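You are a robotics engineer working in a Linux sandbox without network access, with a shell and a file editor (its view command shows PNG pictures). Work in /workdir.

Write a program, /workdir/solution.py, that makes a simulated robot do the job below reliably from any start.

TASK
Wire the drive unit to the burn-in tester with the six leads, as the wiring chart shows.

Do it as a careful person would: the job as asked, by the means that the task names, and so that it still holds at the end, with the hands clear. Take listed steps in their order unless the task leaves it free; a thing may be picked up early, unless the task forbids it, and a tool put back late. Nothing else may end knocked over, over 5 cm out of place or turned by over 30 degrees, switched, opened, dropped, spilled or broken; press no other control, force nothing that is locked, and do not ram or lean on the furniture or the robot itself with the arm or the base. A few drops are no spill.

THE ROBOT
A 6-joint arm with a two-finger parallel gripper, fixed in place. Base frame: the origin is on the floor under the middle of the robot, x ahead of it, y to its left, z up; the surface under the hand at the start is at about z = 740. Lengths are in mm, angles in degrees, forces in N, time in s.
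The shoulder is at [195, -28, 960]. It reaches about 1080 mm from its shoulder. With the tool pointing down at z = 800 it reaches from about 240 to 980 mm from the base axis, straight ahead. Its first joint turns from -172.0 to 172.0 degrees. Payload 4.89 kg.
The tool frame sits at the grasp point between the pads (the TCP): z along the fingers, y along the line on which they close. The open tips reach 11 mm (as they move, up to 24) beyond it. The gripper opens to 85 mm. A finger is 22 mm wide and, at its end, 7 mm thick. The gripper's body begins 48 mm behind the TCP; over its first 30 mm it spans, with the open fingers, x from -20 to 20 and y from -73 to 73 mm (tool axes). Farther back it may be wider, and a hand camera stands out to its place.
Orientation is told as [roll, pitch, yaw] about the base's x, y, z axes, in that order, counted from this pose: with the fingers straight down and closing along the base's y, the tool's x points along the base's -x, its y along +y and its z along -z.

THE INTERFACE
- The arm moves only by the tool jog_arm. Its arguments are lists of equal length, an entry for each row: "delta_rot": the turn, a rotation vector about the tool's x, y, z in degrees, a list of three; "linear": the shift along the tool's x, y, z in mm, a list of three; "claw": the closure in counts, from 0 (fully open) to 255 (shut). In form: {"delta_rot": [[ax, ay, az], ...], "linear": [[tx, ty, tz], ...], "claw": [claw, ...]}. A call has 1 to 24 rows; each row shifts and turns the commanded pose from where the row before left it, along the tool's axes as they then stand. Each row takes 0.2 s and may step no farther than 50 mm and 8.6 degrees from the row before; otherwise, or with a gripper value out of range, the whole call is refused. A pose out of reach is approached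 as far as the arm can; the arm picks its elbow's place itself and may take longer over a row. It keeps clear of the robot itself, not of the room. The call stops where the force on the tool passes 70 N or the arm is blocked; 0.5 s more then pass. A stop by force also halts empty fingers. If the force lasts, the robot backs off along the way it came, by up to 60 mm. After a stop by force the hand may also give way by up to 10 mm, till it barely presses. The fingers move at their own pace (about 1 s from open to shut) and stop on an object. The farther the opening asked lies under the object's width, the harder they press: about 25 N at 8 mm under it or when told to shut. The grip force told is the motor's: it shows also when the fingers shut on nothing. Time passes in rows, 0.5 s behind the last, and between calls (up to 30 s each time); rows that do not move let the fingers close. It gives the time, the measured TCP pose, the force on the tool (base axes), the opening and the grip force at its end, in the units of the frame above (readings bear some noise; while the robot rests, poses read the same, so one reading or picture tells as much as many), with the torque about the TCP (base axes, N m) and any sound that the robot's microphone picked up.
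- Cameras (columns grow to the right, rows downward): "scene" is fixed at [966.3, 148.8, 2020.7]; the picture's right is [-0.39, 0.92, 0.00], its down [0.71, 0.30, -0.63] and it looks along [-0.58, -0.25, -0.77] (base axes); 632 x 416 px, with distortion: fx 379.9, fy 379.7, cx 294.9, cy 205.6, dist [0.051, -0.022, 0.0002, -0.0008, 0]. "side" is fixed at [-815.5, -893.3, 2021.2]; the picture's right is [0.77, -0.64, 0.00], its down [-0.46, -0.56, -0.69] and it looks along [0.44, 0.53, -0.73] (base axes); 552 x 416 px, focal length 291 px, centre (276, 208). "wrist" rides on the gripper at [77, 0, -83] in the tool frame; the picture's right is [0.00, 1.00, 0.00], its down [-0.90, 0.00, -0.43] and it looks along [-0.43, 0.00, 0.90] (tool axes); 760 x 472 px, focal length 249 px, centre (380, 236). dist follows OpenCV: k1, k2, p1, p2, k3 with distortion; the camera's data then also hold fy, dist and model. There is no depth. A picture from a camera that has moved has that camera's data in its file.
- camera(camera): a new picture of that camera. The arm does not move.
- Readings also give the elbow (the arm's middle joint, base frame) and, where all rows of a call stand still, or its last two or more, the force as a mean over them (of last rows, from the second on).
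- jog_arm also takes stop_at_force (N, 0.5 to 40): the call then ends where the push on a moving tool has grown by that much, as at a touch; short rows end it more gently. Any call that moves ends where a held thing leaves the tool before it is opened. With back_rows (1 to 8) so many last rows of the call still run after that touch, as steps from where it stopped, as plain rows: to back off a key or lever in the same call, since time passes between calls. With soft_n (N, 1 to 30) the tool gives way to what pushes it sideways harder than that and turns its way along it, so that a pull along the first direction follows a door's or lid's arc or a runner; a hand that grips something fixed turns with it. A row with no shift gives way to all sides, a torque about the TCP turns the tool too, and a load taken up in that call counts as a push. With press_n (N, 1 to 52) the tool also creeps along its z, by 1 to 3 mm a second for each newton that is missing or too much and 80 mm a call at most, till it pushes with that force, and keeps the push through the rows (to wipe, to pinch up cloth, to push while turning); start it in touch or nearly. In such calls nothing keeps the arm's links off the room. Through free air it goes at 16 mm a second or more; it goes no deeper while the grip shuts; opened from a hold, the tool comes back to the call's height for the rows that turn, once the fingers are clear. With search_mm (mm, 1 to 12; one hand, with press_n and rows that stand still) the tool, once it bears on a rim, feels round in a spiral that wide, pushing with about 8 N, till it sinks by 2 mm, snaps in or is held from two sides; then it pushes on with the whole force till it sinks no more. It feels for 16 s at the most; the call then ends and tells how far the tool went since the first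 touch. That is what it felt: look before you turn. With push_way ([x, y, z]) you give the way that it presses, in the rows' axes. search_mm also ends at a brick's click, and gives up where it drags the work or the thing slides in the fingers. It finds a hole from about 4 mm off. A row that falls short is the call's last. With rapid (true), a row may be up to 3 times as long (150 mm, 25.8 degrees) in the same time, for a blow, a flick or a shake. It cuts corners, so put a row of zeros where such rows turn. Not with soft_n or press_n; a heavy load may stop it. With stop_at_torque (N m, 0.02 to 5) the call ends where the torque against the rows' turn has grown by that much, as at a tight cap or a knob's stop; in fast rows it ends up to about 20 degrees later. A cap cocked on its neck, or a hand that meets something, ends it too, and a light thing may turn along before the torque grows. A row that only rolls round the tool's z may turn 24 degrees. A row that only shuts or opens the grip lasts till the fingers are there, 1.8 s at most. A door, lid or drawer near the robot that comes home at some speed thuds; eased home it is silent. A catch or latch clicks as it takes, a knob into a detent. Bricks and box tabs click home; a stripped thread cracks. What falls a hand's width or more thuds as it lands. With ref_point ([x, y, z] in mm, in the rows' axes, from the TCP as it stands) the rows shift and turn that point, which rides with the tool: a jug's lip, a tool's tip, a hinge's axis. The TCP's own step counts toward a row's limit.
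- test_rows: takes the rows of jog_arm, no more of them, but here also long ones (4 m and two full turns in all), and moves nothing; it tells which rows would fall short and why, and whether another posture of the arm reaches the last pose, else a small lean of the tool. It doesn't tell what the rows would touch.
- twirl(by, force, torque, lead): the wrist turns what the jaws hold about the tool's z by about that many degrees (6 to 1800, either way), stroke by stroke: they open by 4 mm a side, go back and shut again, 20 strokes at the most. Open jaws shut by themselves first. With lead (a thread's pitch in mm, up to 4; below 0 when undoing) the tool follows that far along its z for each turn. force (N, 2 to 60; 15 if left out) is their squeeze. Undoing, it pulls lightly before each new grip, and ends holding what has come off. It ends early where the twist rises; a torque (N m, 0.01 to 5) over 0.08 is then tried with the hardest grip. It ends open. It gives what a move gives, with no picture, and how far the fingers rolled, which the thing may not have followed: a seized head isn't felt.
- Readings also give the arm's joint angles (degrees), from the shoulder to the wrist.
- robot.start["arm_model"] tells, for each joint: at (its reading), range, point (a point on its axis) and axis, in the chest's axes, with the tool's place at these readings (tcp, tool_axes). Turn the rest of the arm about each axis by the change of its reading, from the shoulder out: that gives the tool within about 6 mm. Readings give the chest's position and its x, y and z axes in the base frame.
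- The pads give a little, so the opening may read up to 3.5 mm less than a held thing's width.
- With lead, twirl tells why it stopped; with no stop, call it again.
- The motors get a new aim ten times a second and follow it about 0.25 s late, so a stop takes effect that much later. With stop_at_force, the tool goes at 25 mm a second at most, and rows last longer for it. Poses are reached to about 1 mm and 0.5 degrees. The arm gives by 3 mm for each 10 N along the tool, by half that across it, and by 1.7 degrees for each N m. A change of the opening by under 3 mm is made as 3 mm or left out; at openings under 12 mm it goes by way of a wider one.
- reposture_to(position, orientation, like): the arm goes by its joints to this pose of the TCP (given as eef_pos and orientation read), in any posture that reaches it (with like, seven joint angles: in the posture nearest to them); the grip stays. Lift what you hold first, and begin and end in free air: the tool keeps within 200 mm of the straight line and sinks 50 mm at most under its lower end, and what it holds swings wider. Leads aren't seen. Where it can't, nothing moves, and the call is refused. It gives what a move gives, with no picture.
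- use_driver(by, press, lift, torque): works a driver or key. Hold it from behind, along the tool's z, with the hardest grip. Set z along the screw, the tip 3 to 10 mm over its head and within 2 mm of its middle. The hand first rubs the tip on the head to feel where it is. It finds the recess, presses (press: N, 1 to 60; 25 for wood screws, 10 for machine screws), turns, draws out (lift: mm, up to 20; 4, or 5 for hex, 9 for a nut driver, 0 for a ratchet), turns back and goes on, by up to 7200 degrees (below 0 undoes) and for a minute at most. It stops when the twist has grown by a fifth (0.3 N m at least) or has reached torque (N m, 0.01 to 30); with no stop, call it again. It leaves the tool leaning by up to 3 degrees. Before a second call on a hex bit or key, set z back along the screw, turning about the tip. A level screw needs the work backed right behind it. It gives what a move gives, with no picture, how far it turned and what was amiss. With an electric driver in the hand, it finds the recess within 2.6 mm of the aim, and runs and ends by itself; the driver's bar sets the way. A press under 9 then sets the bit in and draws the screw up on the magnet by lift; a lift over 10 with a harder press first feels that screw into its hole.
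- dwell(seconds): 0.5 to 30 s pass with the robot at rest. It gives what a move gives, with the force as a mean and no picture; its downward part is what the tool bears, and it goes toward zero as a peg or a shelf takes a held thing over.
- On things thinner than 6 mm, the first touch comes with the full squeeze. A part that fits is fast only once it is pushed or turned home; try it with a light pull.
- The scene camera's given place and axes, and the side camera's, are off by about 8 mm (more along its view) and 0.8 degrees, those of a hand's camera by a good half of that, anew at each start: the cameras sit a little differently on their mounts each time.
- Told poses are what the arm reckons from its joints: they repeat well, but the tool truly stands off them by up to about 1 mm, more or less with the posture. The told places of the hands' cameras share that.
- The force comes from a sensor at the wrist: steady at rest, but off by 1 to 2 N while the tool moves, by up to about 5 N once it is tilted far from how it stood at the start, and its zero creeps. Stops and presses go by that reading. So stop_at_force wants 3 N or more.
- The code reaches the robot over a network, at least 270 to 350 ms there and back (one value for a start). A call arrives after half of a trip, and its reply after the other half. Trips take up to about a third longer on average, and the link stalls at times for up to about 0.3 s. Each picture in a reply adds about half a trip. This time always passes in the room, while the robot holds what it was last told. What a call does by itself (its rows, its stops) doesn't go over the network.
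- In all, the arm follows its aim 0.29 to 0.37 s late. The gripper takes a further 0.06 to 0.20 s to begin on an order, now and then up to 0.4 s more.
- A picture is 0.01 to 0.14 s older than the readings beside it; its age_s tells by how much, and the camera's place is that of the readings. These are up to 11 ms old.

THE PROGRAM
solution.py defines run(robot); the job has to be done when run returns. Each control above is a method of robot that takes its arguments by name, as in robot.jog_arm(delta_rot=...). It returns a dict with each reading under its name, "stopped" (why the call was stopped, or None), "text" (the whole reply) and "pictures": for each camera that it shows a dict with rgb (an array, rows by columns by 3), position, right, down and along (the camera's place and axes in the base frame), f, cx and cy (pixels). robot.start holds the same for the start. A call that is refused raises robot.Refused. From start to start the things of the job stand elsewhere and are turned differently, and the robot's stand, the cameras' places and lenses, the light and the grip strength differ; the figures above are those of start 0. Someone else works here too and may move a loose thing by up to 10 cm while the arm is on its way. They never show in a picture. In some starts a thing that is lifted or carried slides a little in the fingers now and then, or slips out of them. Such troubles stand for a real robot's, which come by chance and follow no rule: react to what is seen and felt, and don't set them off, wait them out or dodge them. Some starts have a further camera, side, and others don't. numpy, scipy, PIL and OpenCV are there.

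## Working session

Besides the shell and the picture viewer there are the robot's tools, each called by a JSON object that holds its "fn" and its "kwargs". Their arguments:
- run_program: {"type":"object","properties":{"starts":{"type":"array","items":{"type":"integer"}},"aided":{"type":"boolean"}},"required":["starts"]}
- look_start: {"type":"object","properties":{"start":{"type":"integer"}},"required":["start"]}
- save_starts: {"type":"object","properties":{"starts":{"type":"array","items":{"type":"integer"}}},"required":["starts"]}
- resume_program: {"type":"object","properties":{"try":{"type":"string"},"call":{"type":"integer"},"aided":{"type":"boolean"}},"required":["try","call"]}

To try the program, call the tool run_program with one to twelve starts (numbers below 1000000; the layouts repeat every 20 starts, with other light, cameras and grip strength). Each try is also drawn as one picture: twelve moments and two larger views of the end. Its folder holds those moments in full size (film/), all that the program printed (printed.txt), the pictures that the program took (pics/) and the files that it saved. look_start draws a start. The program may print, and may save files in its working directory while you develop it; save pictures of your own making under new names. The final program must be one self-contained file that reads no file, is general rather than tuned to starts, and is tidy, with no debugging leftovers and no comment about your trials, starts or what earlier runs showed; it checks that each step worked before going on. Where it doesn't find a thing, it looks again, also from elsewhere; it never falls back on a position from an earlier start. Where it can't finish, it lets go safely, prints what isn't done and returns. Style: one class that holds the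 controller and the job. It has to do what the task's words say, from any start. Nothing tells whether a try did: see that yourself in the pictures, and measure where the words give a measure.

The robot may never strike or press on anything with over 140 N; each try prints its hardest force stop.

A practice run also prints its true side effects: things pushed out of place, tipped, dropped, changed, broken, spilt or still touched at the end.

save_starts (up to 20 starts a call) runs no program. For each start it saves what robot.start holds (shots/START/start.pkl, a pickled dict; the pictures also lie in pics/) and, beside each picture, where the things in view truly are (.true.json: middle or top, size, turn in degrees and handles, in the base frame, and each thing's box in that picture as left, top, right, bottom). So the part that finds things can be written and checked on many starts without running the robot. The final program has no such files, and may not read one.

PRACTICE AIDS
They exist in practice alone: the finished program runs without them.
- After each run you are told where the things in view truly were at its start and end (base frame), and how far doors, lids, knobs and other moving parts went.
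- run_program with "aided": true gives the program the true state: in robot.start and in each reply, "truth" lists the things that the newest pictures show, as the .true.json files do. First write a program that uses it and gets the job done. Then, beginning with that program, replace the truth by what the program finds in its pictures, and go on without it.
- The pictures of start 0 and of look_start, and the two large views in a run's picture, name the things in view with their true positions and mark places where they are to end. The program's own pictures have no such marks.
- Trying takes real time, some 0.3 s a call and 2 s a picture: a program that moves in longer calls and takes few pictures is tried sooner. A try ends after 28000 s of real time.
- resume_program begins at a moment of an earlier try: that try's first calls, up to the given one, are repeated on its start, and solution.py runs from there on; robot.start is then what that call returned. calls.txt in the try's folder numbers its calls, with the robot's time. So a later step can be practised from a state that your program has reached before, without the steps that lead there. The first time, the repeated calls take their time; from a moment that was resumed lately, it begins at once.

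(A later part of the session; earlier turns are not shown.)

```bash
cd /workdir; wc -l solution.py dev/job.py; cat dev/build.py; sed -n 1,400p dev/job.py
```

```text
  1112 solution.py
  1131 dev/job.py
  2243 total
# build.py [dev]: write ../solution.py
import sys,ast
src=open('/workdir/dev/job.py').read()
if 'dev' in sys.argv: out=src+open('/workdir/dev/tail.py').read()
else:
    out=''.join(l for l in src.splitlines(True) if 'self.note(' not in l and '# dev' not in l)
    out+='\n\ndef run(robot):\n    Wiring(robot).do_job()\n'
    tree=ast.parse(out)
    for f in ast.walk(tree):
        if isinstance(f,ast.FunctionDef):
            st={n.id for n in ast.walk(f) if isinstance(n,ast.Name) and isinstance(n.ctx,ast.Store)}|{a.arg for a in f.args.args}
            ld={n.id for n in ast.walk(f) if isinstance(n,ast.Name) and isinstance(n.ctx,ast.Load)}
            if st-ld-{'_','self'}: print('unused',f.name,st-ld-{'_','self'})
            if out.count(f.name)<2: print('never called',f.name)
    for n in tree.body:
        if isinstance(n,ast.Assign) and out.count(n.targets[0].id)<2: print('unused const',n.targets[0].id)
    for i,l in enumerate(out.split('\n')):
        if len(l)>120 or l!=l.rstrip(): print('long',i+1,len(l))
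open('/workdir/solution.py','w').write(out); print(len(out.split('\n')),'lines')
"""Wire the drive unit to the burn-in tester with the six leads, as the wiring chart shows.

The wrist camera finds the bench, the two units and the chart, and the chart's labels are matched with those over the
sockets. Plug after plug is then taken by its body and pushed in till it snaps. A plug that the fingers cannot get at
is first drawn into the open by its cable. At the end every plug is checked from above.

Lengths are in mm, angles in degrees and forces in N. A heading is a direction on the bench, counted from the base's x.
"""
import itertools
from collections import Counter, namedtuple
from types import SimpleNamespace

import cv2
import numpy as np
from scipy.optimize import least_squares
from scipy.spatial.distance import cdist
from scipy.spatial.transform import Rotation

# The robot
UP = np.array([0.0, 0.0, 1.0])
TOOL_DOWN = np.diag([-1.0, 1.0, -1.0])
CAMERA_AT = np.array([77.0, 0.0, -83.0])  # in the tool frame
CLEAR_ROWS = 250  # rows of a wrist picture that the hand does not hide
FINGER_END = 24.2  # beyond the TCP, with the fingers nearly shut
LOOK_REACH = 850.0  # from the first joint's axis, with the camera looking down
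HAND = np.array(  # points on the outside of the nearly shut hand and its camera, in the tool frame
    [(x * i, y * j, z) for i in (-1, 0, 1) for j in (-1, 0, 1) for x, y, z in (
        (11, 19, 23), (11, 23, -12), (20, 42, -33), (20, 55, -48), (20, 66, -62), (20, 66, -80), (40, 40, -80))]
    + [(x, y, z) for x in (60, 100) for y in (-35, 0, 35) for z in (-65, -100)], float)

# The things of the job
BENCH_Z = 740.0
BENCH_RGB = np.array([0.42, 0.62, 0.60], np.float32)
UNIT_SIZE = np.array([250.0, 120.0, 105.0])
SOCKET_Z = BENCH_Z + 40.0
PITCH = 36.0  # from socket to socket
LEAD_LENGTH = 510.0
BANANA = SimpleNamespace(length=28.0, width=12.0, height=12.0, nose=16.0, nose_width=4.0, grip=19.0)
DATA = SimpleNamespace(length=26.0, width=14.0, height=11.0, nose=12.0, nose_width=11.5, grip=18.5)
KINDS = {"red": BANANA, "black": BANANA, "yellow": BANANA, "blue": BANANA, "white": DATA, "green": DATA}

# How the hand works
TILT = 8.0  # the fingers' forward lean, which keeps the hand's body off the panels
OVER_CABLES = 4.3  # the height at which the fingers' ends clear a cable on the bench
TRAVEL_Z = BENCH_Z + 145.0
MOST_STEPS = 100

Plug = namedtuple("Plug", "colour point heading score")  # point: the middle of its shoulder; score 0: not seen itself
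Draw = namedtuple("Draw", "cost pinch heading end end_heading")


class Wiring:
    """The arm's controller and the wiring job."""

    def __init__(self, robot):
        self.robot = robot
        self.claw = 0
        self.snapped = False  # whether a plug has been heard to snap in
        self.pull = np.zeros(3)  # the force of the last snag
        self.eye = np.zeros(6)  # the camera's shift and turn from its told pose
        self.heading = self.edge = 0.0  # the way from the bench's front edge to the units, and that edge's distance
        self.units = []  # left and right: x, y, heading and z of the middle of the row of sockets
        self.sightings = []  # sockets in pictures, to calibrate by
        self.words = []  # for each unit, the labels over its sockets
        self.plan = {}  # colour: its socket's index on each unit
        self.seated = set()  # (colour, unit number)
        self.overview = None
        self.loose = {}  # colour: its plugs on the bench
        self.current = None  # the colour in work
        self.setbacks = Counter()  # by colour, the steps since a plug last went in
        self.misses = Counter()  # by colour, the grasps that came to nothing
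        self.pinches = []  # places where a cable has been pinched since a plug last went in
        self.random = np.random.default_rng(0)
        arm = robot.start["arm_model"]
        self.pivot = np.array(arm["point"][0]) * [1, 1, 0]
        self.arm_offset = (np.array(arm["point"][6]) - self.pivot) @ arm["axis"][1]
        self.read(robot.start)

    # ------------------------------------------------------------ geometry
    @staticmethod
    def way(heading):
        """The unit vector of a heading."""
        angle = np.radians(heading)
        return np.stack([np.cos(angle), np.sin(angle), np.zeros_like(angle)], -1)

    def bearing(self, vector):
        """The heading of a vector, within half a turn of the way that the units face."""
        return (np.degrees(np.arctan2(vector[..., 1], vector[..., 0])) - self.heading + 180) % 360 - 180 + self.heading

    @staticmethod
    def attitude(heading, tilt=0.0, roll=0.0):
        """The tool's axes with the camera behind, the fingers down and leaning by the tilt toward the heading."""
        return Rotation.from_euler("ZXY", [heading, roll, -tilt], degrees=True).as_matrix() @ TOOL_DOWN

    @staticmethod
    def ramp(values, none, full):
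        return np.clip((values - none) / (full - none), 0, 1)

    def spot(self, ahead, left, z):
        """A point in the bench's directions, counted from the robot's base."""
        return ahead * self.way(self.heading) + left * self.way(self.heading + 90) + z * UP

    def panel_point(self, unit, right, up=0.0, out=0.0):
        """A point counted from the middle of a unit's row of sockets."""
        x, y, heading, z = unit
        right, up, out = (np.asarray(a, float)[..., None] for a in (right, up, out))
        return np.array([x, y, z]) + right * self.way(heading - 90) + up * UP - out * self.way(heading)

    # ------------------------------------------------------------ motion
    def read(self, reply):
        self.reply = reply
        self.pos = np.array(reply["eef_pos"], float)
        self.rot = Rotation.from_euler("xyz", reply["orientation"], degrees=True).as_matrix() @ TOOL_DOWN
        self.force = np.array(reply.get("mean force", reply["force"]), float)
        self.opening = reply["opening"]
        self.snapped |= "snap" in reply["text"]

    def move(self, *legs, step=45.0, rest=0, **options):
        """Go through the (place, attitude) legs in straight lines. True if the tool got to the end."""
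        pos, rot = self.pos, self.rot
        rows = []
        for goal, goal_rot in legs:
            turn = np.zeros(3) if goal_rot is None else Rotation.from_matrix(rot.T @ goal_rot).as_rotvec(degrees=True)
            count = int(np.ceil(max(np.linalg.norm(goal - pos) / step, np.linalg.norm(turn) / 8.4, 1)))
            shift = (goal - pos) / count
            for _ in range(count):
                linear = rot.T @ shift
                pos, rot = pos + shift, rot @ Rotation.from_rotvec(turn / count, degrees=True).as_matrix()
                rows.append((linear.tolist(), (turn / count).tolist(), pos))
        rows += [([0, 0, 0], [0, 0, 0], pos)] * rest
        while rows:
            batch, rows = rows[:24], rows[24:]
            self.read(self.robot.jog_arm(linear=[r[0] for r in batch], delta_rot=[r[1] for r in batch],
                                         claw=[self.claw] * len(batch), **options))
            if self.reply["stopped"] or np.linalg.norm(self.pos - batch[-1][2]) > 15:
                if not options: self.note("STOP", self.reply["stopped"], self.pos - batch[-1][2], self.force)
                return False
        return True

    def ease(self, *legs, limit=6.0, step=20.0):
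        """Go through the legs slowly. Where something resists with this force, back off a little and give False."""
        for leg in legs:
            start = self.pos
            if not self.move(leg, step=step, stop_at_force=limit):
                self.pull, way_back = self.force, start - self.pos
                self.note("snag", self.reply["stopped"], self.pos - leg[0], self.force)
                self.move((self.pos + way_back * 25 / max(np.linalg.norm(way_back), 25), None), step=8)
                return False
        return True

    def set_gap(self, gap):
        self.claw = int(np.interp(gap, [0, 18, 26, 85], [255, 200, 175, 0]))

    def swing_to(self, heading):
        """Turn about the first joint until the tool stands at this bearing."""
        offset = self.pos - self.pivot
        angle = (heading - np.degrees(np.arctan2(offset[1], offset[0])) + 180) % 360 - 180
        turns = Rotation.from_euler("z", np.linspace(0, angle, 5)[1:, None], degrees=True).as_matrix()
        return self.move(*[(self.pivot + turn @ offset, self.rot) for turn in turns])

    def wrist_turns(self, points, headings):
        """Whether the wrist can turn to these headings with the tool over these points."""
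        offset = points - self.pivot
        first_joint = self.bearing(offset) - np.degrees(self.arm_offset / np.linalg.norm(offset[..., :2], axis=-1))
        return (np.abs(headings - first_joint) < 164) & (np.abs(headings - self.heading) < 165)

    # ------------------------------------------------------------ pictures
    def look(self):
        return self.make_view(self.robot.camera(camera="wrist")["pictures"]["wrist"])

    def look_at_leads(self):
        view = self.look()
        view.masks = self.lead_masks(view)
        return view

    def look_down(self, point, height):
        """Look down on a point from this height, staying over the bench and within reach."""
        point = point + max(30 - point @ self.way(self.heading) + self.edge, 0) * self.way(self.heading)
        rot = self.attitude(self.heading, -8)
        offset = np.r_[point[:2], BENCH_Z + height] - rot @ CAMERA_AT - self.pivot
        offset[:2] *= min(LOOK_REACH / np.linalg.norm(offset[:2]), 1)
        self.move((self.pivot + offset, rot))
        return self.look_at_leads()

    def make_view(self, picture):
        """A picture with its camera's data, its colours balanced on the bench's mat."""
        rgb = picture["rgb"].astype(np.float32) / 255
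        red, green, blue = cv2.split(cv2.blur(rgb, (5, 5)))
        teal = (green > 1.15 * red) & (green > 0.2) & (np.abs(blue - green) < 0.2 * green)
        if teal.mean() > 0.02:
            rgb *= BENCH_RGB / np.median(rgb[teal], axis=0)
        return SimpleNamespace(rgb=rgb, teal=teal, told=np.array(picture["position"], float), f=picture["f"],
                               axes=np.array([picture["right"], picture["down"], picture["along"]], float).T,
                               centre=np.array([picture["cx"], picture["cy"]]) - 0.5)

    def camera(self, view, eye=None):
        """The camera's true place and axes."""
        eye = self.eye if eye is None else eye
        return view.told + view.axes @ eye[:3], view.axes @ cv2.Rodrigues(np.radians(eye[3:]))[0]

    def project(self, view, points, eye=None):
        place, axes = self.camera(view, eye)
        local = (points - place) @ axes
        return view.centre + view.f * local[..., :2] / np.maximum(local[..., 2:], 1.0)

    def rays(self, view, pixels):
        flat = (np.asarray(pixels, float) - view.centre) / view.f
        return np.concatenate([flat, np.ones_like(flat[..., :1])], -1) @ self.camera(view)[1].T

    def at_height(self, view, pixels, z):
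        place, rays = self.camera(view)[0], self.rays(view, pixels)
        return place + rays * (z - place[2]) / np.minimum(rays[..., 2:], -1e-3)

    def sample(self, view, image, points, outside=0.0):
        """An image's values where these points of the room appear."""
        pixels = np.clip(self.project(view, points), -10, 2000).astype(np.float32)
        return cv2.remap(image, pixels[..., 0], pixels[..., 1], cv2.INTER_LINEAR, borderValue=outside)

    # ------------------------------------------------------------ bench and units
    def find_bench(self, view):
        """Find the bench's front edge: the longest straight stretch of its outline that faces the robot."""
        teal = cv2.morphologyEx(view.teal.astype(np.uint8), cv2.MORPH_OPEN, np.ones((7, 7)))
        outlines = cv2.findContours(teal, cv2.RETR_EXTERNAL, cv2.CHAIN_APPROX_NONE)[0]
        if not outlines:
            return False
        pixels = max(outlines, key=cv2.contourArea)[:, 0]
        pixels = pixels[np.all((pixels > 3) & (pixels < np.array(teal.shape[::-1]) - 4), axis=1)]
        points = np.unique(np.round(self.at_height(view, pixels, BENCH_Z)[:, :2] / 5) * 5, axis=0)
        if len(points) < 50:
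            return False
        edges = []
        for heading in np.arange(-180, 180, 1.0):
            ahead = points @ self.way(heading)[:2]
            if ahead.min() > 150:
                edges.append((np.sum(ahead < ahead.min() + 12), heading, ahead.min()))
        if not edges or max(edges)[0] < 30:
            return False
        _, self.heading, self.edge = max(edges)
        return True

    def panel_image(self, view, unit, right, up):
        return self.sample(view, view.rgb, self.panel_point(unit, *np.meshgrid(right, up)))

    def symmetry(self, view, unit, right, reach):
        """How symmetric the panel looks about each point round a socket's supposed place, 1 mm apart."""
        span = np.arange(-reach - 11, reach + 11.5, 0.5)
        patch = self.panel_image(view, unit, right + span, span)
        patch = cv2.GaussianBlur(patch, (0, 0), 1.0)[::2, ::2]
        disc = np.hypot(*np.mgrid[-11:12, -11:12]) <= 11.5
        windows = np.lib.stride_tricks.sliding_window_view(patch, (23, 23), (0, 1))[..., disc]
        windows = windows - windows.mean(-1, keepdims=True)
        return (windows * windows[..., ::-1]).mean((2, 3)) / ((windows ** 2).mean((2, 3)) + 1e-4)

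    def find_units(self, view):
        """Find the two rows of six sockets, starting from the red rings in them."""
        red, green, blue = cv2.split(view.rgb)
        mask = ((red > 1.6 * np.maximum(green, blue)) & (red > 0.15)).astype(np.uint8)
        _, _, stats, centres = cv2.connectedComponentsWithStats(mask)
        rings = []
        for (_, _, width, height, area), centre in zip(stats[1:], centres[1:]):
            point = self.at_height(view, centre, SOCKET_Z)
            size = 17 * view.f / ((point - view.told) @ view.axes[:, 2])
            if area > 10 and 0.6 * size < width < 1.6 * size and height < 1.6 * size:
                rings.append(point)
        found = []
        for a, b in itertools.permutations(rings, 2):
            gap = np.linalg.norm(b - a)
            steps = int(round(gap / PITCH))
            heading = np.degrees(np.arctan2(b[1] - a[1], b[0] - a[0])) + 90
            if 1 <= steps <= 5 and abs(gap - steps * PITCH) < 8 and self.way(heading) @ self.way(self.heading) > 0.7:
                for first in range(6 - steps):
                    middle = (a + b) / 2 + (2.5 - first - steps / 2) * PITCH * self.way(heading - 90)
                    unit = np.array([middle[0], middle[1], heading, SOCKET_Z])
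                    scores = [self.symmetry(view, unit, (i - 2.5) * PITCH, 3).max() for i in range(6)]
                    found.append((np.mean(scores), unit))
        units = []
        for score, unit in sorted(found, key=lambda f: -f[0]):
            if score > 0.65 and all(np.linalg.norm(unit[:2] - u[:2]) > 6 * PITCH for u in units):
                units.append(unit)
        if len(units) < 2:
            return False
        self.units = sorted(units[:2], key=lambda u: u[:2] @ self.way(self.heading - 90)[:2])
        return True

    def sight_sockets(self, view, reach=8):
        """Note where the sockets that show well lie in this picture."""
        for number, unit in enumerate(self.units):
            for index in range(6):
                right = (index - 2.5) * PITCH
                centre = self.panel_point(unit, right)
                column, row = self.project(view, centre)
                sight = centre - view.told
                if not (25 < column < 735 and 25 < row < CLEAR_ROWS + 10) or np.linalg.norm(sight) > 480 \
                        or sight @ self.way(unit[2]) < 0.45 * np.linalg.norm(sight):
                    continue
                score = self.symmetry(view, unit, right, reach)
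                j, i = np.unravel_index(score.argmax(), score.shape)
                if score[j, i] < 0.7 or not (0 < i < 2 * reach and 0 < j < 2 * reach):
                    continue
                di, dj = ((a - c) / (2 * (a - 2 * b + c)) for a, b, c in (score[j, i - 1:i + 2], score[j - 1:j + 2, i]))
                pixel = self.project(view, self.panel_point(unit, right + i + di - reach, j + dj - reach))
                self.sightings.append((view, number, right, pixel))

    def calibrate(self):
        """Fit the camera's mount and the units' poses to all sightings."""
        def misfit(x):
            units = x[6:].reshape(2, 4)
            errors = [self.project(view, self.panel_point(units[number], right), x[:6]) - pixel
                      for view, number, right, pixel in self.sightings]
            return np.r_[np.concatenate(errors) / 0.7, x[:3] / 5, x[3:6] / 0.3, (units[:, 3] - SOCKET_Z) / 0.3]

        fit = least_squares(misfit, np.r_[self.eye, np.ravel(self.units)], loss="soft_l1")
        self.eye, self.units = fit.x[:6], list(fit.x[6:].reshape(2, 4))

    @property
    def middle(self):
        """Both units taken as one."""
        return np.mean(self.units, axis=0)

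    def face_bench(self):
        """Swing the hand round to the bench, looking in other directions while that does not show."""
        found = self.find_bench(self.make_view(self.robot.start["pictures"]["wrist"]))
        for heading in (-90, -45, 0, 45, 90):
            if not found:
                self.swing_to(heading)
                found = self.find_bench(self.look())
        return found and self.swing_to(self.heading)

    def survey(self):
        """Find the two units, measure them and the camera's mount from several sides, and read their labels."""
        for left in (0, 150, -150):
            self.move((self.spot(self.edge + 150, left, 1020), self.attitude(self.heading, 35)))
            view = self.look()
            if self.find_units(view):
                break
        else:
            return False
        self.sight_sockets(view)
        for number, right, up, out, turn, tilt in ((0, 145, 200, 150, 0, 55), (0, -40, 130, 50, -35, 25),
                                                   (0, 0, 90, 50, 0, 50), (1, 0, 90, 50, 0, 50),
                                                   (1, 40, 130, 50, 35, 25)):
            unit = self.units[number]
            self.move((self.panel_point(unit, right, up, out), self.attitude(unit[2] + turn, tilt)))
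            view = self.look()
            self.sight_sockets(view)
            self.calibrate()
            if right == 0:
                self.words.append(self.panel_words(view, number))
        self.heading = self.middle[2]
        return True

    # ------------------------------------------------------------ chart
    @staticmethod
    def hues(rgb):
        """How strongly each pixel shows each of the four vivid lead colours, from 0 to 1."""
        red, green, blue = cv2.split(rgb + 0.02)
        ratios = {"red": red / np.maximum(green, blue),
                  "yellow": np.minimum(red, green) / np.maximum(blue, 2 * (red - green)),
                  "green": green / np.maximum(red, blue) * 1.15,
                  "blue": blue / np.maximum(red, green) * 1.15}
        return {colour: np.clip((ratio - 1.25) / 0.6, 0, 1) for colour, ratio in ratios.items()}

    @staticmethod
    def word(patch):
        """The lettering in a patch, cut to its outline and brought to a standard size."""
        grey = cv2.GaussianBlur(patch.mean(2), (0, 0), 1.0)
        ink = np.abs(grey - np.median(np.r_[grey[0], grey[-1]]))
        ink /= np.percentile(ink, 98) + 1e-3
        rows = np.flatnonzero((ink > 0.45).mean(1) > 0.12)
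        if len(rows) < 4:
            return np.zeros((24, 96), np.float32)
        line = ink[rows[0]:rows[-1] + 1]
        inked = line[len(line) // 4:-len(line) // 4].max(0) > 0.3
        return cv2.resize(line[:, inked.argmax():len(inked) - inked[::-1].argmax()], (96, 24))

    @staticmethod
    def likeness(word, other):
        word, other = (cv2.GaussianBlur(w, (0, 0), 1.5) for w in (word, other))
        frame = cv2.copyMakeBorder(word, 2, 2, 4, 4, cv2.BORDER_CONSTANT)
        return max(cv2.matchTemplate(frame, cv2.resize(other, (width, 24)), cv2.TM_CCOEFF_NORMED).max()
                   for width in (92, 96, 100))

    def chart_rows(self, view):
        """Find the chart by its pairs of coloured bars. Gives each colour's two labels and the chart's offset."""
        right, up = np.meshgrid(np.arange(-350.0, 350), np.arange(400.0, 20, -1))
        sheet = self.sample(view, view.rgb, self.panel_point(self.middle, right, up, -220))
        masks = {colour: hue > 0.5 for colour, hue in self.hues(sheet).items()}
        grey = sheet.max(2)
        masks["black"] = grey < 0.4 * cv2.morphologyEx(grey, cv2.MORPH_CLOSE, np.ones((25, 1)))
        bars = {}
        for colour, mask in masks.items():
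            mask = cv2.morphologyEx(mask.astype(np.uint8), cv2.MORPH_OPEN, np.ones((5, 25)))
            _, _, stats, centres = cv2.connectedComponentsWithStats(mask)
            found = [c for c, s in zip(centres, stats) if 40 < s[2] < 85 and s[3] < 22]
            pairs = [(a, b) for a, b in itertools.permutations(found, 2)
                     if 90 < b[0] - a[0] < 150 and abs(b[1] - a[1]) < 20]
            if len(pairs) != 1:
                return None
            bars[colour] = np.array(pairs[0])
        heights = np.sort([pair[:, 1].mean() for pair in bars.values()])
```

```bash
cd /workdir; sed -n 400,780p dev/job.py
```

```text
        heights = np.sort([pair[:, 1].mean() for pair in bars.values()])
        rows = {colour: round((pair[:, 1].mean() - heights[0]) / np.median(np.diff(heights)))
                for colour, pair in bars.items()}
        flat = [(side * 60, rows[colour] * 32) for colour in bars for side in (-1, 1)]
        warp = cv2.findHomography(np.array(flat, float), np.concatenate(list(bars.values())))[0]

        def label(row, side):
            grid = np.dstack(np.meshgrid(side * 137 + np.arange(-42, 42, 0.5), row * 32 + np.arange(-10, 10, 0.5)))
            return cv2.remap(sheet, cv2.perspectiveTransform(grid, warp).astype(np.float32), None, cv2.INTER_LINEAR)

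        spare = [row for row in range(max(rows.values()) - 5, 6) if row not in rows.values()]
        if warp is None or not spare:
            return None
        rows["white"] = max(spare, key=lambda row: min(label(row, side).std() for side in (-1, 1)))
        words = {colour: [self.word(label(row, side)) for side in (-1, 1)] for colour, row in rows.items()}
        return words, np.mean(list(bars.values()), (0, 1))[0] - 350

    def panel_words(self, view, number):
        right, up = np.arange(-17.4, 17.5, 0.2), np.arange(28, 13, -0.2)
        return [self.word(self.panel_image(view, self.units[number], (index - 2.5) * PITCH + right, up))
                for index in range(6)]

    def match_labels(self, pairs, words):
        """For each row of the chart, the socket of a unit with these words that it names. None if that is unsure."""
        sides = [np.array([[self.likeness(pair[side], word) for word in words] for pair in pairs]) for side in (0, 1)]
        scores, rows = max(sides, key=lambda side: side.max(1).sum()), range(6)
        second, best = sorted(itertools.permutations(rows), key=lambda order: scores[rows, order].sum())[-2:]
        sure = scores[rows, best].min() > 0.6 and (scores[rows, best] - scores[rows, second]).sum() > 0.06
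        return best if sure else None

    def read_chart(self):
        """Match the chart's labels with those over the sockets, looking again from elsewhere while that is unsure."""
        offset = 0.0
        for up, out, tilt in ((215, 130, 66), (230, 100, 66), (200, 170, 72), (250, 200, 62)):
            self.move((self.panel_point(self.middle, 0.7 * offset, up, out), self.attitude(self.heading, tilt)))
            rows = self.chart_rows(self.look())
            if rows is None:
                continue
            labels, offset = rows
            columns = [self.match_labels(labels.values(), words) for words in self.words]
            if all(columns):
                self.plan = dict(zip(labels, zip(*columns)))
                return True
        return False

    # ------------------------------------------------------------ leads
    def in_units(self, points, margin=0.0):
        inside = np.zeros(points.shape[:-1], bool)
        for unit in self.units:
            offset = points - self.panel_point(unit, 0, 0, -UNIT_SIZE[1] / 2)
            inside |= (np.abs(offset @ self.way(unit[2] + 90)) < UNIT_SIZE[0] / 2 + margin) \
                & (np.abs(offset @ self.way(unit[2])) < UNIT_SIZE[1] / 2 + margin) \
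                & (points[..., 2] < BENCH_Z + UNIT_SIZE[2] + margin)
        return inside

    def lead_masks(self, view):
        """How strongly each pixel shows each lead's colour or metal. Black and white are judged by the bench nearby."""
        rgb = cv2.GaussianBlur(view.rgb, (0, 0), 0.6)
        masks = self.hues(rgb)
        plain = 1 - np.clip(2 * np.max(list(masks.values()), 0), 0, 1)
        red, green, blue = cv2.split(cv2.blur(rgb, (3, 3)))
        bare = (red < 0.78 * green) & (red > 0.5 * green) & (np.abs(blue - green) < 0.13 * green) & (green > 0.15)
        bare = cv2.erode(bare.astype(np.float32), np.ones((3, 3)))
        total, weight = (cv2.GaussianBlur(image, (0, 0), 5) + 0.05 * cv2.GaussianBlur(image, (0, 0), 20)
                         for image in (bare * green, bare))
        bench = (total + 1e-4 * BENCH_RGB[1]) / (weight + 1e-4)
        shade = rgb / (bench[..., None] * BENCH_RGB / BENCH_RGB[1])
        greyness = cv2.erode(plain, np.ones((3, 3))) * rgb[..., 0] / (rgb[..., 1] + 1e-3)
        light = np.minimum(shade.max(2), 1.0)
        line = light / (cv2.morphologyEx(light, cv2.MORPH_CLOSE, np.ones((7, 7))) + 1e-3)
        masks["black"] = np.maximum(plain * self.ramp(line, 0.85, 0.6),
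                                    self.ramp(shade[..., 1], 0.85, 0.45) * self.ramp(greyness, 0.7, 0.8))
        masks["white"] = plain * self.ramp(shade[..., 0], 1.25, 1.85)
        masks["metal"] = self.ramp(greyness, 0.76, 0.88)
        return masks

    @staticmethod
    def outline(colour, step):
        """Weights on a grid round a plug (ahead of its shoulder, to its left): for it inside, against it outside."""
        kind = KINDS[colour]
        ahead, left = np.meshgrid(np.arange(-50, 18, step) + step / 2, np.abs(np.arange(-11, 11, step) + step / 2))
        half = np.interp(ahead, [-kind.length - 14, -kind.length - 0.1, -kind.length, 0, 0.1],
                         [2, 3.5, kind.width / 2, kind.width / 2, 0])
        weight = np.where(left < half, np.where(left < 2.5, 0.6, 1.0), -0.6 * ((left < half + 4.5) | (ahead > 0)))
        nose = (ahead > 0) & (ahead < kind.nose) & (left < kind.nose_width / 2)
        weight[nose] = {"white": 0.5, "black": 0.0}.get(colour, -0.6)
        return (weight / weight[weight > 0].sum()).astype(np.float32)

    def fit_plug(self, view, plug, reach, turns, step):
        """The best match of a plug's outline near the given pose."""
        kernel, count = self.outline(plug.colour, step), round(reach / step)
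        along, across = np.meshgrid((np.arange(-count, kernel.shape[1] + count) + 0.5) * step - 50,
                                    (np.arange(-count, kernel.shape[0] + count) + 0.5) * step - 11)
        fits = []
        for heading in plug.heading + np.asarray(turns, float):
            forward, sideways = self.way(heading), self.way(heading + 90)
            origin = plug.point + 14 * (forward - self.way(plug.heading))
            points = origin + along[..., None] * forward + across[..., None] * sideways
            patch = self.sample(view, view.masks[plug.colour], points)
            _, score, _, (i, j) = cv2.minMaxLoc(cv2.matchTemplate(patch, kernel, cv2.TM_CCORR))
            fits.append(Plug(plug.colour, origin + step * ((i - count) * forward + (j - count) * sideways),
                             self.bearing(forward), score))
        return max(fits, key=lambda fit: fit.score)

    def along(self, plug, ahead):
        """Points on a plug's axis, so far ahead of its shoulder."""
        return plug.point + np.asarray(ahead, float)[..., None] * self.way(plug.heading)

    def open_sockets(self, colour):
        return [number for number in (0, 1) if (colour, number) not in self.seated]

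    def filled(self, colour):
        return [number for number in (0, 1) if (colour, number) in self.seated]

    def socket(self, colour, number, out=0.0):
        return self.panel_point(self.units[number], (self.plan[colour][number] - 2.5) * PITCH, 0, out)

    def before_panels(self, points):
        return (self.middle[:2] - points[..., :2]) @ self.way(self.heading)[:2]

    def from_edge(self, points):
        """How far points are from the bench's front edge, or from the sides of the area that is worked in."""
        aside = np.abs((points[..., :2] - self.middle[:2]) @ self.way(self.heading + 90)[:2])
        return np.minimum(points @ self.way(self.heading) - self.edge, 580 - aside)

    def in_sight(self, view, colour, points):
        """Which points of the bench are hidden by none of the hand, the units and this lead's seated plug."""
        sight = self.camera(view)[0] - points
        sight /= sight[..., 2:]
        hidden = (self.project(view, points)[..., 1] > CLEAR_ROWS + 25) | (self.from_edge(points) < 8)
        for height in (0, 25, 50, 75, 98):
            hidden |= self.in_units(points + sight * height, 2)
        at_sockets = points + sight * (SOCKET_Z - points[..., 2:])
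        for number, out in itertools.product(self.filled(colour), (5, 15, 25, 35)):
            hidden |= np.linalg.norm(at_sockets - self.socket(colour, number, out), axis=-1) < 10
        return ~hidden

    def bench_map(self, view, colour):
        """A grid of points 2 mm apart over the bench, and how strongly each shows this colour."""
        right, out = np.meshgrid(np.arange(-600.0, 600, 2), np.arange(-150.0, 380, 2))
        points = self.panel_point(self.middle, right, BENCH_Z + KINDS[colour].height / 2 - SOCKET_Z, out)
        return points, self.sample(view, view.masks[colour], points) * self.in_sight(view, colour, points)

    def find_plugs(self, view, colour):
        """The plugs of this colour that lie on the bench, best match first."""
        points, mask = self.bench_map(view, colour)
        blobs = cv2.GaussianBlur(mask, (0, 0), 2.5) - cv2.GaussianBlur(mask, (0, 0), 8)
        fits = []
        for _ in range(10):
            _, peak, _, (i, j) = cv2.minMaxLoc(blobs)
            if peak < 0.15:
                break
            cv2.circle(blobs, (i, j), 10, 0, -1)
            guess = Plug(colour, points[j, i] + 14 * self.way(0.0), 0.0, 0)
            rough = self.fit_plug(view, guess, 10, range(0, 360, 10), 1.0)
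            fits.append(self.fit_plug(view, rough, 3, range(-8, 9), 0.5))
        plugs = []
        for fit in sorted(fits, key=lambda fit: -fit.score):
            centre = self.along(fit, -14)
            apart = [np.linalg.norm(centre - self.along(other, np.arange(-28, 8, 4)), axis=1).min() for other in plugs]
            if fit.score > 0.45 and min(apart, default=99) > 9 and self.in_sight(view, colour, centre):
                plugs.append(fit)
        return plugs[:len(self.open_sockets(colour))]

    def follow(self, view, colour, start, headings, count):
        """Points 6 mm apart along a cable, as far as it shows, and across places where others lie over it."""
        others = np.max([view.masks[other] for other in KINDS if other != colour], 0)
        ridge = cv2.GaussianBlur(np.maximum(view.masks[colour], 0.3 * others), (0, 0), 1.0)
        turns = np.arange(-48, 49, 6.0)
        chains, scores = np.tile(start, (len(headings), 1, 1)), np.zeros(len(headings))
        best, best_score = chains[0], 0.0
        for _ in range(count):
            headings = np.reshape(headings, (-1, 1)) + turns
            ends = chains[:, -1:] + 6 * self.way(headings)
            evidence = sum(self.sample(view, ridge, ends - back * self.way(headings) - 3 * UP) for back in (0, 3)) / 2
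            passed = (np.linalg.norm(ends[:, :, None] - chains[:, None, :-3], axis=3) < 6).any(2)
            evidence = np.minimum(evidence, np.where(passed, 0.15, 1.0)) * self.in_sight(view, colour, ends)
            scores = (scores[:, None] + evidence - 0.35 - (turns / 75) ** 2).ravel()
            ends, headings, ranking = ends.reshape(-1, 3), headings.ravel(), np.argsort(-scores)[:600]
            cells = np.round(np.c_[ends[ranking, :2] / 2, headings[ranking] / 15])
            keep = ranking[np.sort(np.unique(cells, axis=0, return_index=True)[1])[:80]]
            chains = np.concatenate([chains[keep // len(turns)], ends[keep, None]], 1)
            headings, scores = headings[keep], scores[keep]
            if scores[0] > best_score:
                best, best_score = chains[0], scores[0]
        return best

    def trace(self, view, plug, count):
        """Points 6 mm apart along a plug and its cable, from the shoulder on."""
        body = self.along(plug, -np.arange(0, 42, 6))
        return np.r_[body[:-1], self.follow(view, plug.colour, body[-1], [plug.heading + 180], count - len(body))]

    def stretch(self, view, colour):
        """Points 6 mm apart along the best seen stretch of a cable, from end to end. None if no cable shows."""
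        points, mask = self.bench_map(view, colour)
        count, labels, stats, _ = cv2.connectedComponentsWithStats((mask > 0.6).astype(np.uint8))
        if count < 2 or stats[1:, 4].max() < 30:
            return None
        piece = points[labels == 1 + stats[1:, 4].argmax()]
        seed = piece[np.linalg.norm(piece - piece.mean(0), axis=1).argmin()]
        half = self.follow(view, colour, seed, np.arange(0, 360, 30.0), 80)
        if len(half) < 6:
            return None
        chain = np.r_[half[:-4:-1], self.follow(view, colour, half[-4], [self.bearing(half[-5] - half[-3])], 82)]
        return chain if len(chain) > 8 else None

    def hidden_plug(self, view, colour, found):
        """Where a plug that does not show must be: beyond that end of its cable which leads to no known plug."""
        chain = self.stretch(view, colour)
        if chain is None:
            return None
        known = [plug.point for plug in found] + [self.socket(colour, number, 30) for number in self.filled(colour)]
        from_known = [min((np.linalg.norm(chain[end] - point) for point in known), default=0) for end in (0, -1)]
        if (from_known[0], self.from_edge(chain[-1])) > (from_known[1], self.from_edge(chain[0])):
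            chain = chain[::-1]
        heading, unseen = self.bearing(chain[-1] - chain[-5]), 36
        if self.from_edge(chain[-1]) < 50 and self.from_edge(chain[-1]) < self.from_edge(chain[-5]):
            unseen = np.clip(LEAD_LENGTH - 20 - min(from_known) - 6 * len(chain), 36, 170)
        return Plug(colour, chain[-2] + unseen * self.way(heading), heading, 0.0)

    def bridge(self, view, plug):
        """Like trace, for a cable that is lost in a bundle: it goes straight on to the stretch that shows best."""
        chain = self.stretch(view, plug.colour)
        if chain is None:
            return []
        body = self.along(plug, -np.arange(0, 42, 6))
        ends = [self.socket(plug.colour, number, 40) for number in self.filled(plug.colour)]
        costs = [np.linalg.norm(chain[end] - body[-1]) - sum(np.linalg.norm(chain[end] - point) for point in ends)
                 for end in (0, -1)]
        if costs[0] > costs[1]:
            chain = chain[::-1]
        chain = chain[np.linalg.norm(chain[:16] - body[-1], axis=1).argmin():]
        gap = np.linspace(body[-1], chain[0], 2 + int(np.linalg.norm(chain[0] - body[-1]) / 6))
        return np.r_[body[:-1], gap[:-1], chain][:64]

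    def pixels_across(self, view, point, width):
        return max(round(width * view.f / ((point - view.told) @ view.axes[:, 2])), 1)

    def paint(self, view, image, points, width):
        pixels = np.round(self.project(view, points) * 8).astype(np.int32)
        cv2.polylines(image, [pixels], False, 1, self.pixels_across(view, points[0], width), shift=3)

    def obstacles(self, view, plug, chain):
        """A picture of all that is not bare bench, but for this plug and this stretch of its cable."""
        kind, own = KINDS[plug.colour], np.zeros(view.rgb.shape[:2], np.uint8)
        self.paint(view, own, self.along(plug, [kind.nose - 4, -kind.length]), kind.width + 5)
        self.paint(view, own, chain, 11)
        taken = np.zeros(own.shape, np.float32)
        for name, mask in view.masks.items():
            taken[(mask > 0.55) & ((own == 0) | (name not in (plug.colour, "black", "white", "metal")))] = 1
        return cv2.morphologyEx(taken, cv2.MORPH_OPEN, np.ones((2, 2)))

    @staticmethod
    def body_mask(view, colour):
        """A colour's mask with the gloss of black and the shade of white filled in."""
        return np.maximum(view.masks[colour], view.masks["metal"] * (colour in ("black", "white")))

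    def clutter(self, view, taken, grips, headings, length, width):
        """The area of obstacles in rectangles round these grip points."""
        grid = np.meshgrid(np.arange(-length / 2, length / 2 + 1, 2), np.arange(-width / 2, width / 2 + 1, 2))
        ahead, left = (a.reshape(-1, 1) for a in grid)
        headings = np.reshape(headings, (-1, 1))
        points = np.reshape(grips, (-1, 1, 3)) + ahead * self.way(headings) + left * self.way(headings + 90)
        return 4 * self.sample(view, taken, points, 1.0).sum(1)

    def grasp_pose(self, grip, heading, floor=BENCH_Z):
        """The tool's pose with the fingers' ends round this point, their lowest corner at this height."""
        rot = self.attitude(heading, TILT)
        return np.r_[grip[:2], floor + 11 * np.sin(np.radians(TILT))] - FINGER_END * rot[:, 2], rot

    def hand_fits(self, grip, heading):
        """Whether the wrist can turn so far, and the nearly shut hand stays clear of the units and their plugs."""
        pos, rot = self.grasp_pose(grip, heading)
        plugs = np.reshape([self.socket(*seat, out) for seat in self.seated for out in (8, 22, 36)], (-1, 3))
        return self.wrist_turns(grip, heading) and not self.in_units(pos + HAND @ rot.T, 3).any() \
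            and not np.all(np.abs((plugs - pos) @ rot[:, :2]) < (19, 31), axis=1).any()

    def crowding(self, view, plug, taken):
        """The area of what is in the fingers' way at this plug."""
        kind = KINDS[plug.colour]
        return self.clutter(view, taken, self.along(plug, -kind.grip), plug.heading, 24, kind.width + 24)[0]

    def tall_things(self, view, plug, taken):
        """Those obstacles round this plug that are more than a cable lying on the bench."""
        size = self.pixels_across(view, plug.point, 10)
        tall = cv2.morphologyEx(taken, cv2.MORPH_OPEN, cv2.getStructuringElement(cv2.MORPH_ELLIPSE, (size, size)))
        for other in itertools.chain(*self.loose.values()):
            if other.score and np.linalg.norm(self.along(other, -14) - self.along(plug, -14)) > 8:
                kind = KINDS[other.colour]
                self.paint(view, tall, self.along(other, [kind.nose - 2, -kind.length]), 5)
        return tall

    def can_take(self, view, plug, taken):
        """Whether the fingers can get at this plug. They can hold a flat plug from above the cables beside it."""
        grip = self.along(plug, -KINDS[plug.colour].grip)
        if KINDS[plug.colour] is DATA and self.before_panels(grip) > 110:
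            taken = self.tall_things(view, plug, taken)
        covered = (self.body_mask(view, plug.colour) < 0.3).astype(np.float32)
        area = self.crowding(view, plug, taken) \
            + self.clutter(view, covered, self.along(plug, -15), plug.heading, 20, 6)[0]
        self.note("blocked", area, self.crowding(view, plug, taken), self.hand_fits(grip, plug.heading))
        return area < 16 + (2 + self.setbacks[plug.colour]) ** 2 and self.hand_fits(grip, plug.heading)

    def wired_mask(self, view, colour):
        """A picture of the other leads that are plugged in."""
        wired = np.zeros(view.teal.shape, np.float32)
        for other in {name for name, _ in self.seated} - {colour}:
            wired[view.masks[other] > 0.55] = 1
        return wired

    def poor_place(self, view, taken, grips, headings):
        """How poor each of these places is for a plug to lie in."""
        crowded = sum(self.clutter(view, taken, grips, headings, 26 + extra, 38 + extra) / (20 + 5 * extra)
                      for extra in (0, 14, 28))
        return crowded + np.maximum(90 - self.before_panels(grips), 0) / 4 \
            + np.maximum(100 - self.from_edge(grips), 0) / 5 + np.maximum(np.abs(headings - self.heading) - 75, 0) / 20

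    def slack(self, colour, points, used):
        """How much cable is left over between these points and the lead's seated plug, if it has one."""
        spans = [np.linalg.norm(points - self.socket(colour, number, 42), axis=-1) for number in self.filled(colour)]
        return LEAD_LENGTH - 42 - used - (spans[0] if spans else np.zeros(len(points)))

    def seat_gap(self, view, colour, number):
        """How far the plug stands out of this socket, seen from above. None if the socket holds no plug."""
        kind = KINDS[colour]
        out, left = np.meshgrid(np.arange(0, 64, 0.25), np.arange(-10, 10.1, 0.5))
        points = self.socket(colour, number, out) + left[..., None] * self.way(self.units[number][2] + 90)
        widths = 0.5 * self.sample(view, self.body_mask(view, colour), points).sum(0)

        def width(first, last):
            return widths[round(4 * first):round(4 * last)].mean()

        rear = max(np.arange(kind.length - 5, kind.length + kind.nose + 2, 0.25),
                   key=lambda out: width(out - 10, out) - width(out, out + 10))
        self.note("seat", colour, number, rear - kind.length, width(rear - 20, rear), width(rear, rear + 10))
        if width(rear - 20, rear) < 0.75 * kind.width or width(rear, rear + 10) > 0.8 * width(rear - 20, rear):
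            return None
        return rear - kind.length + 0.4 * (colour == "black")  # a dark body looks a little shorter than it is

    # ------------------------------------------------------------ handling
    def grip(self, gap):
        self.set_gap(gap)
        self.move(rest=2)

    def holds(self, colour):
        return abs(self.opening - KINDS[colour].width) < 1.5

    def let_go(self, back=0.0):
        """Open the fingers and rise, going back by this vector. Where a cable clings to them, give way to it."""
        self.grip(max(self.opening + 6, 15))
        for attempt in range(6):
            off_panel = -self.way(self.heading) * (self.before_panels(self.pos) < 70)
            clear = self.pos + 30 * UP + 3 * off_panel + back
            above = np.r_[clear[:2], max(TRAVEL_Z, clear[2])] + 12 * off_panel
            if self.ease((clear, None), (above, None)):
                return
            self.grip(40 if attempt < 3 else 85)
            self.ease((self.pos + 30 * self.pull * [1, 1, 0] / (np.linalg.norm(self.pull[:2]) + 0.1), None))
            back = 0.0

    def lower(self, pos, rot, height):
        """Lower the fingers till they are so high over the bench, or touch. Gives the height that they reach."""
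        if self.move((pos + 12 * UP, rot), step=10, stop_at_force=6):
            self.move((pos + (height or -4) * UP, None), step=1.5, stop_at_force=3.5)
        self.note("down", self.pos - pos - height * UP, self.force)
        return self.pos[2] - pos[2]

    def pick(self, plug, height):
        """Take a plug by its body, the fingers so high over the bench. Gives its tip in the camera's frame, or None.

        A plug that is held too high, or a flat one that is held on its edge, is laid down in a free place instead.
        """
        kind = KINDS[plug.colour]
        self.set_gap(kind.width + 8)
        pos, rot = self.grasp_pose(self.along(plug, -kind.grip), plug.heading)
        if not self.move((np.r_[pos[:2], TRAVEL_Z], rot), (pos + 25 * UP, rot)):
            return None
        view = self.look_at_leads()
        seen = self.fit_plug(view, plug, 12, range(-6, 7), 0.5)
        left = (self.along(seen, -kind.grip) - view.told) @ view.axes[:, 0]
        ahead = (seen.point - plug.point) @ self.way(plug.heading)
```

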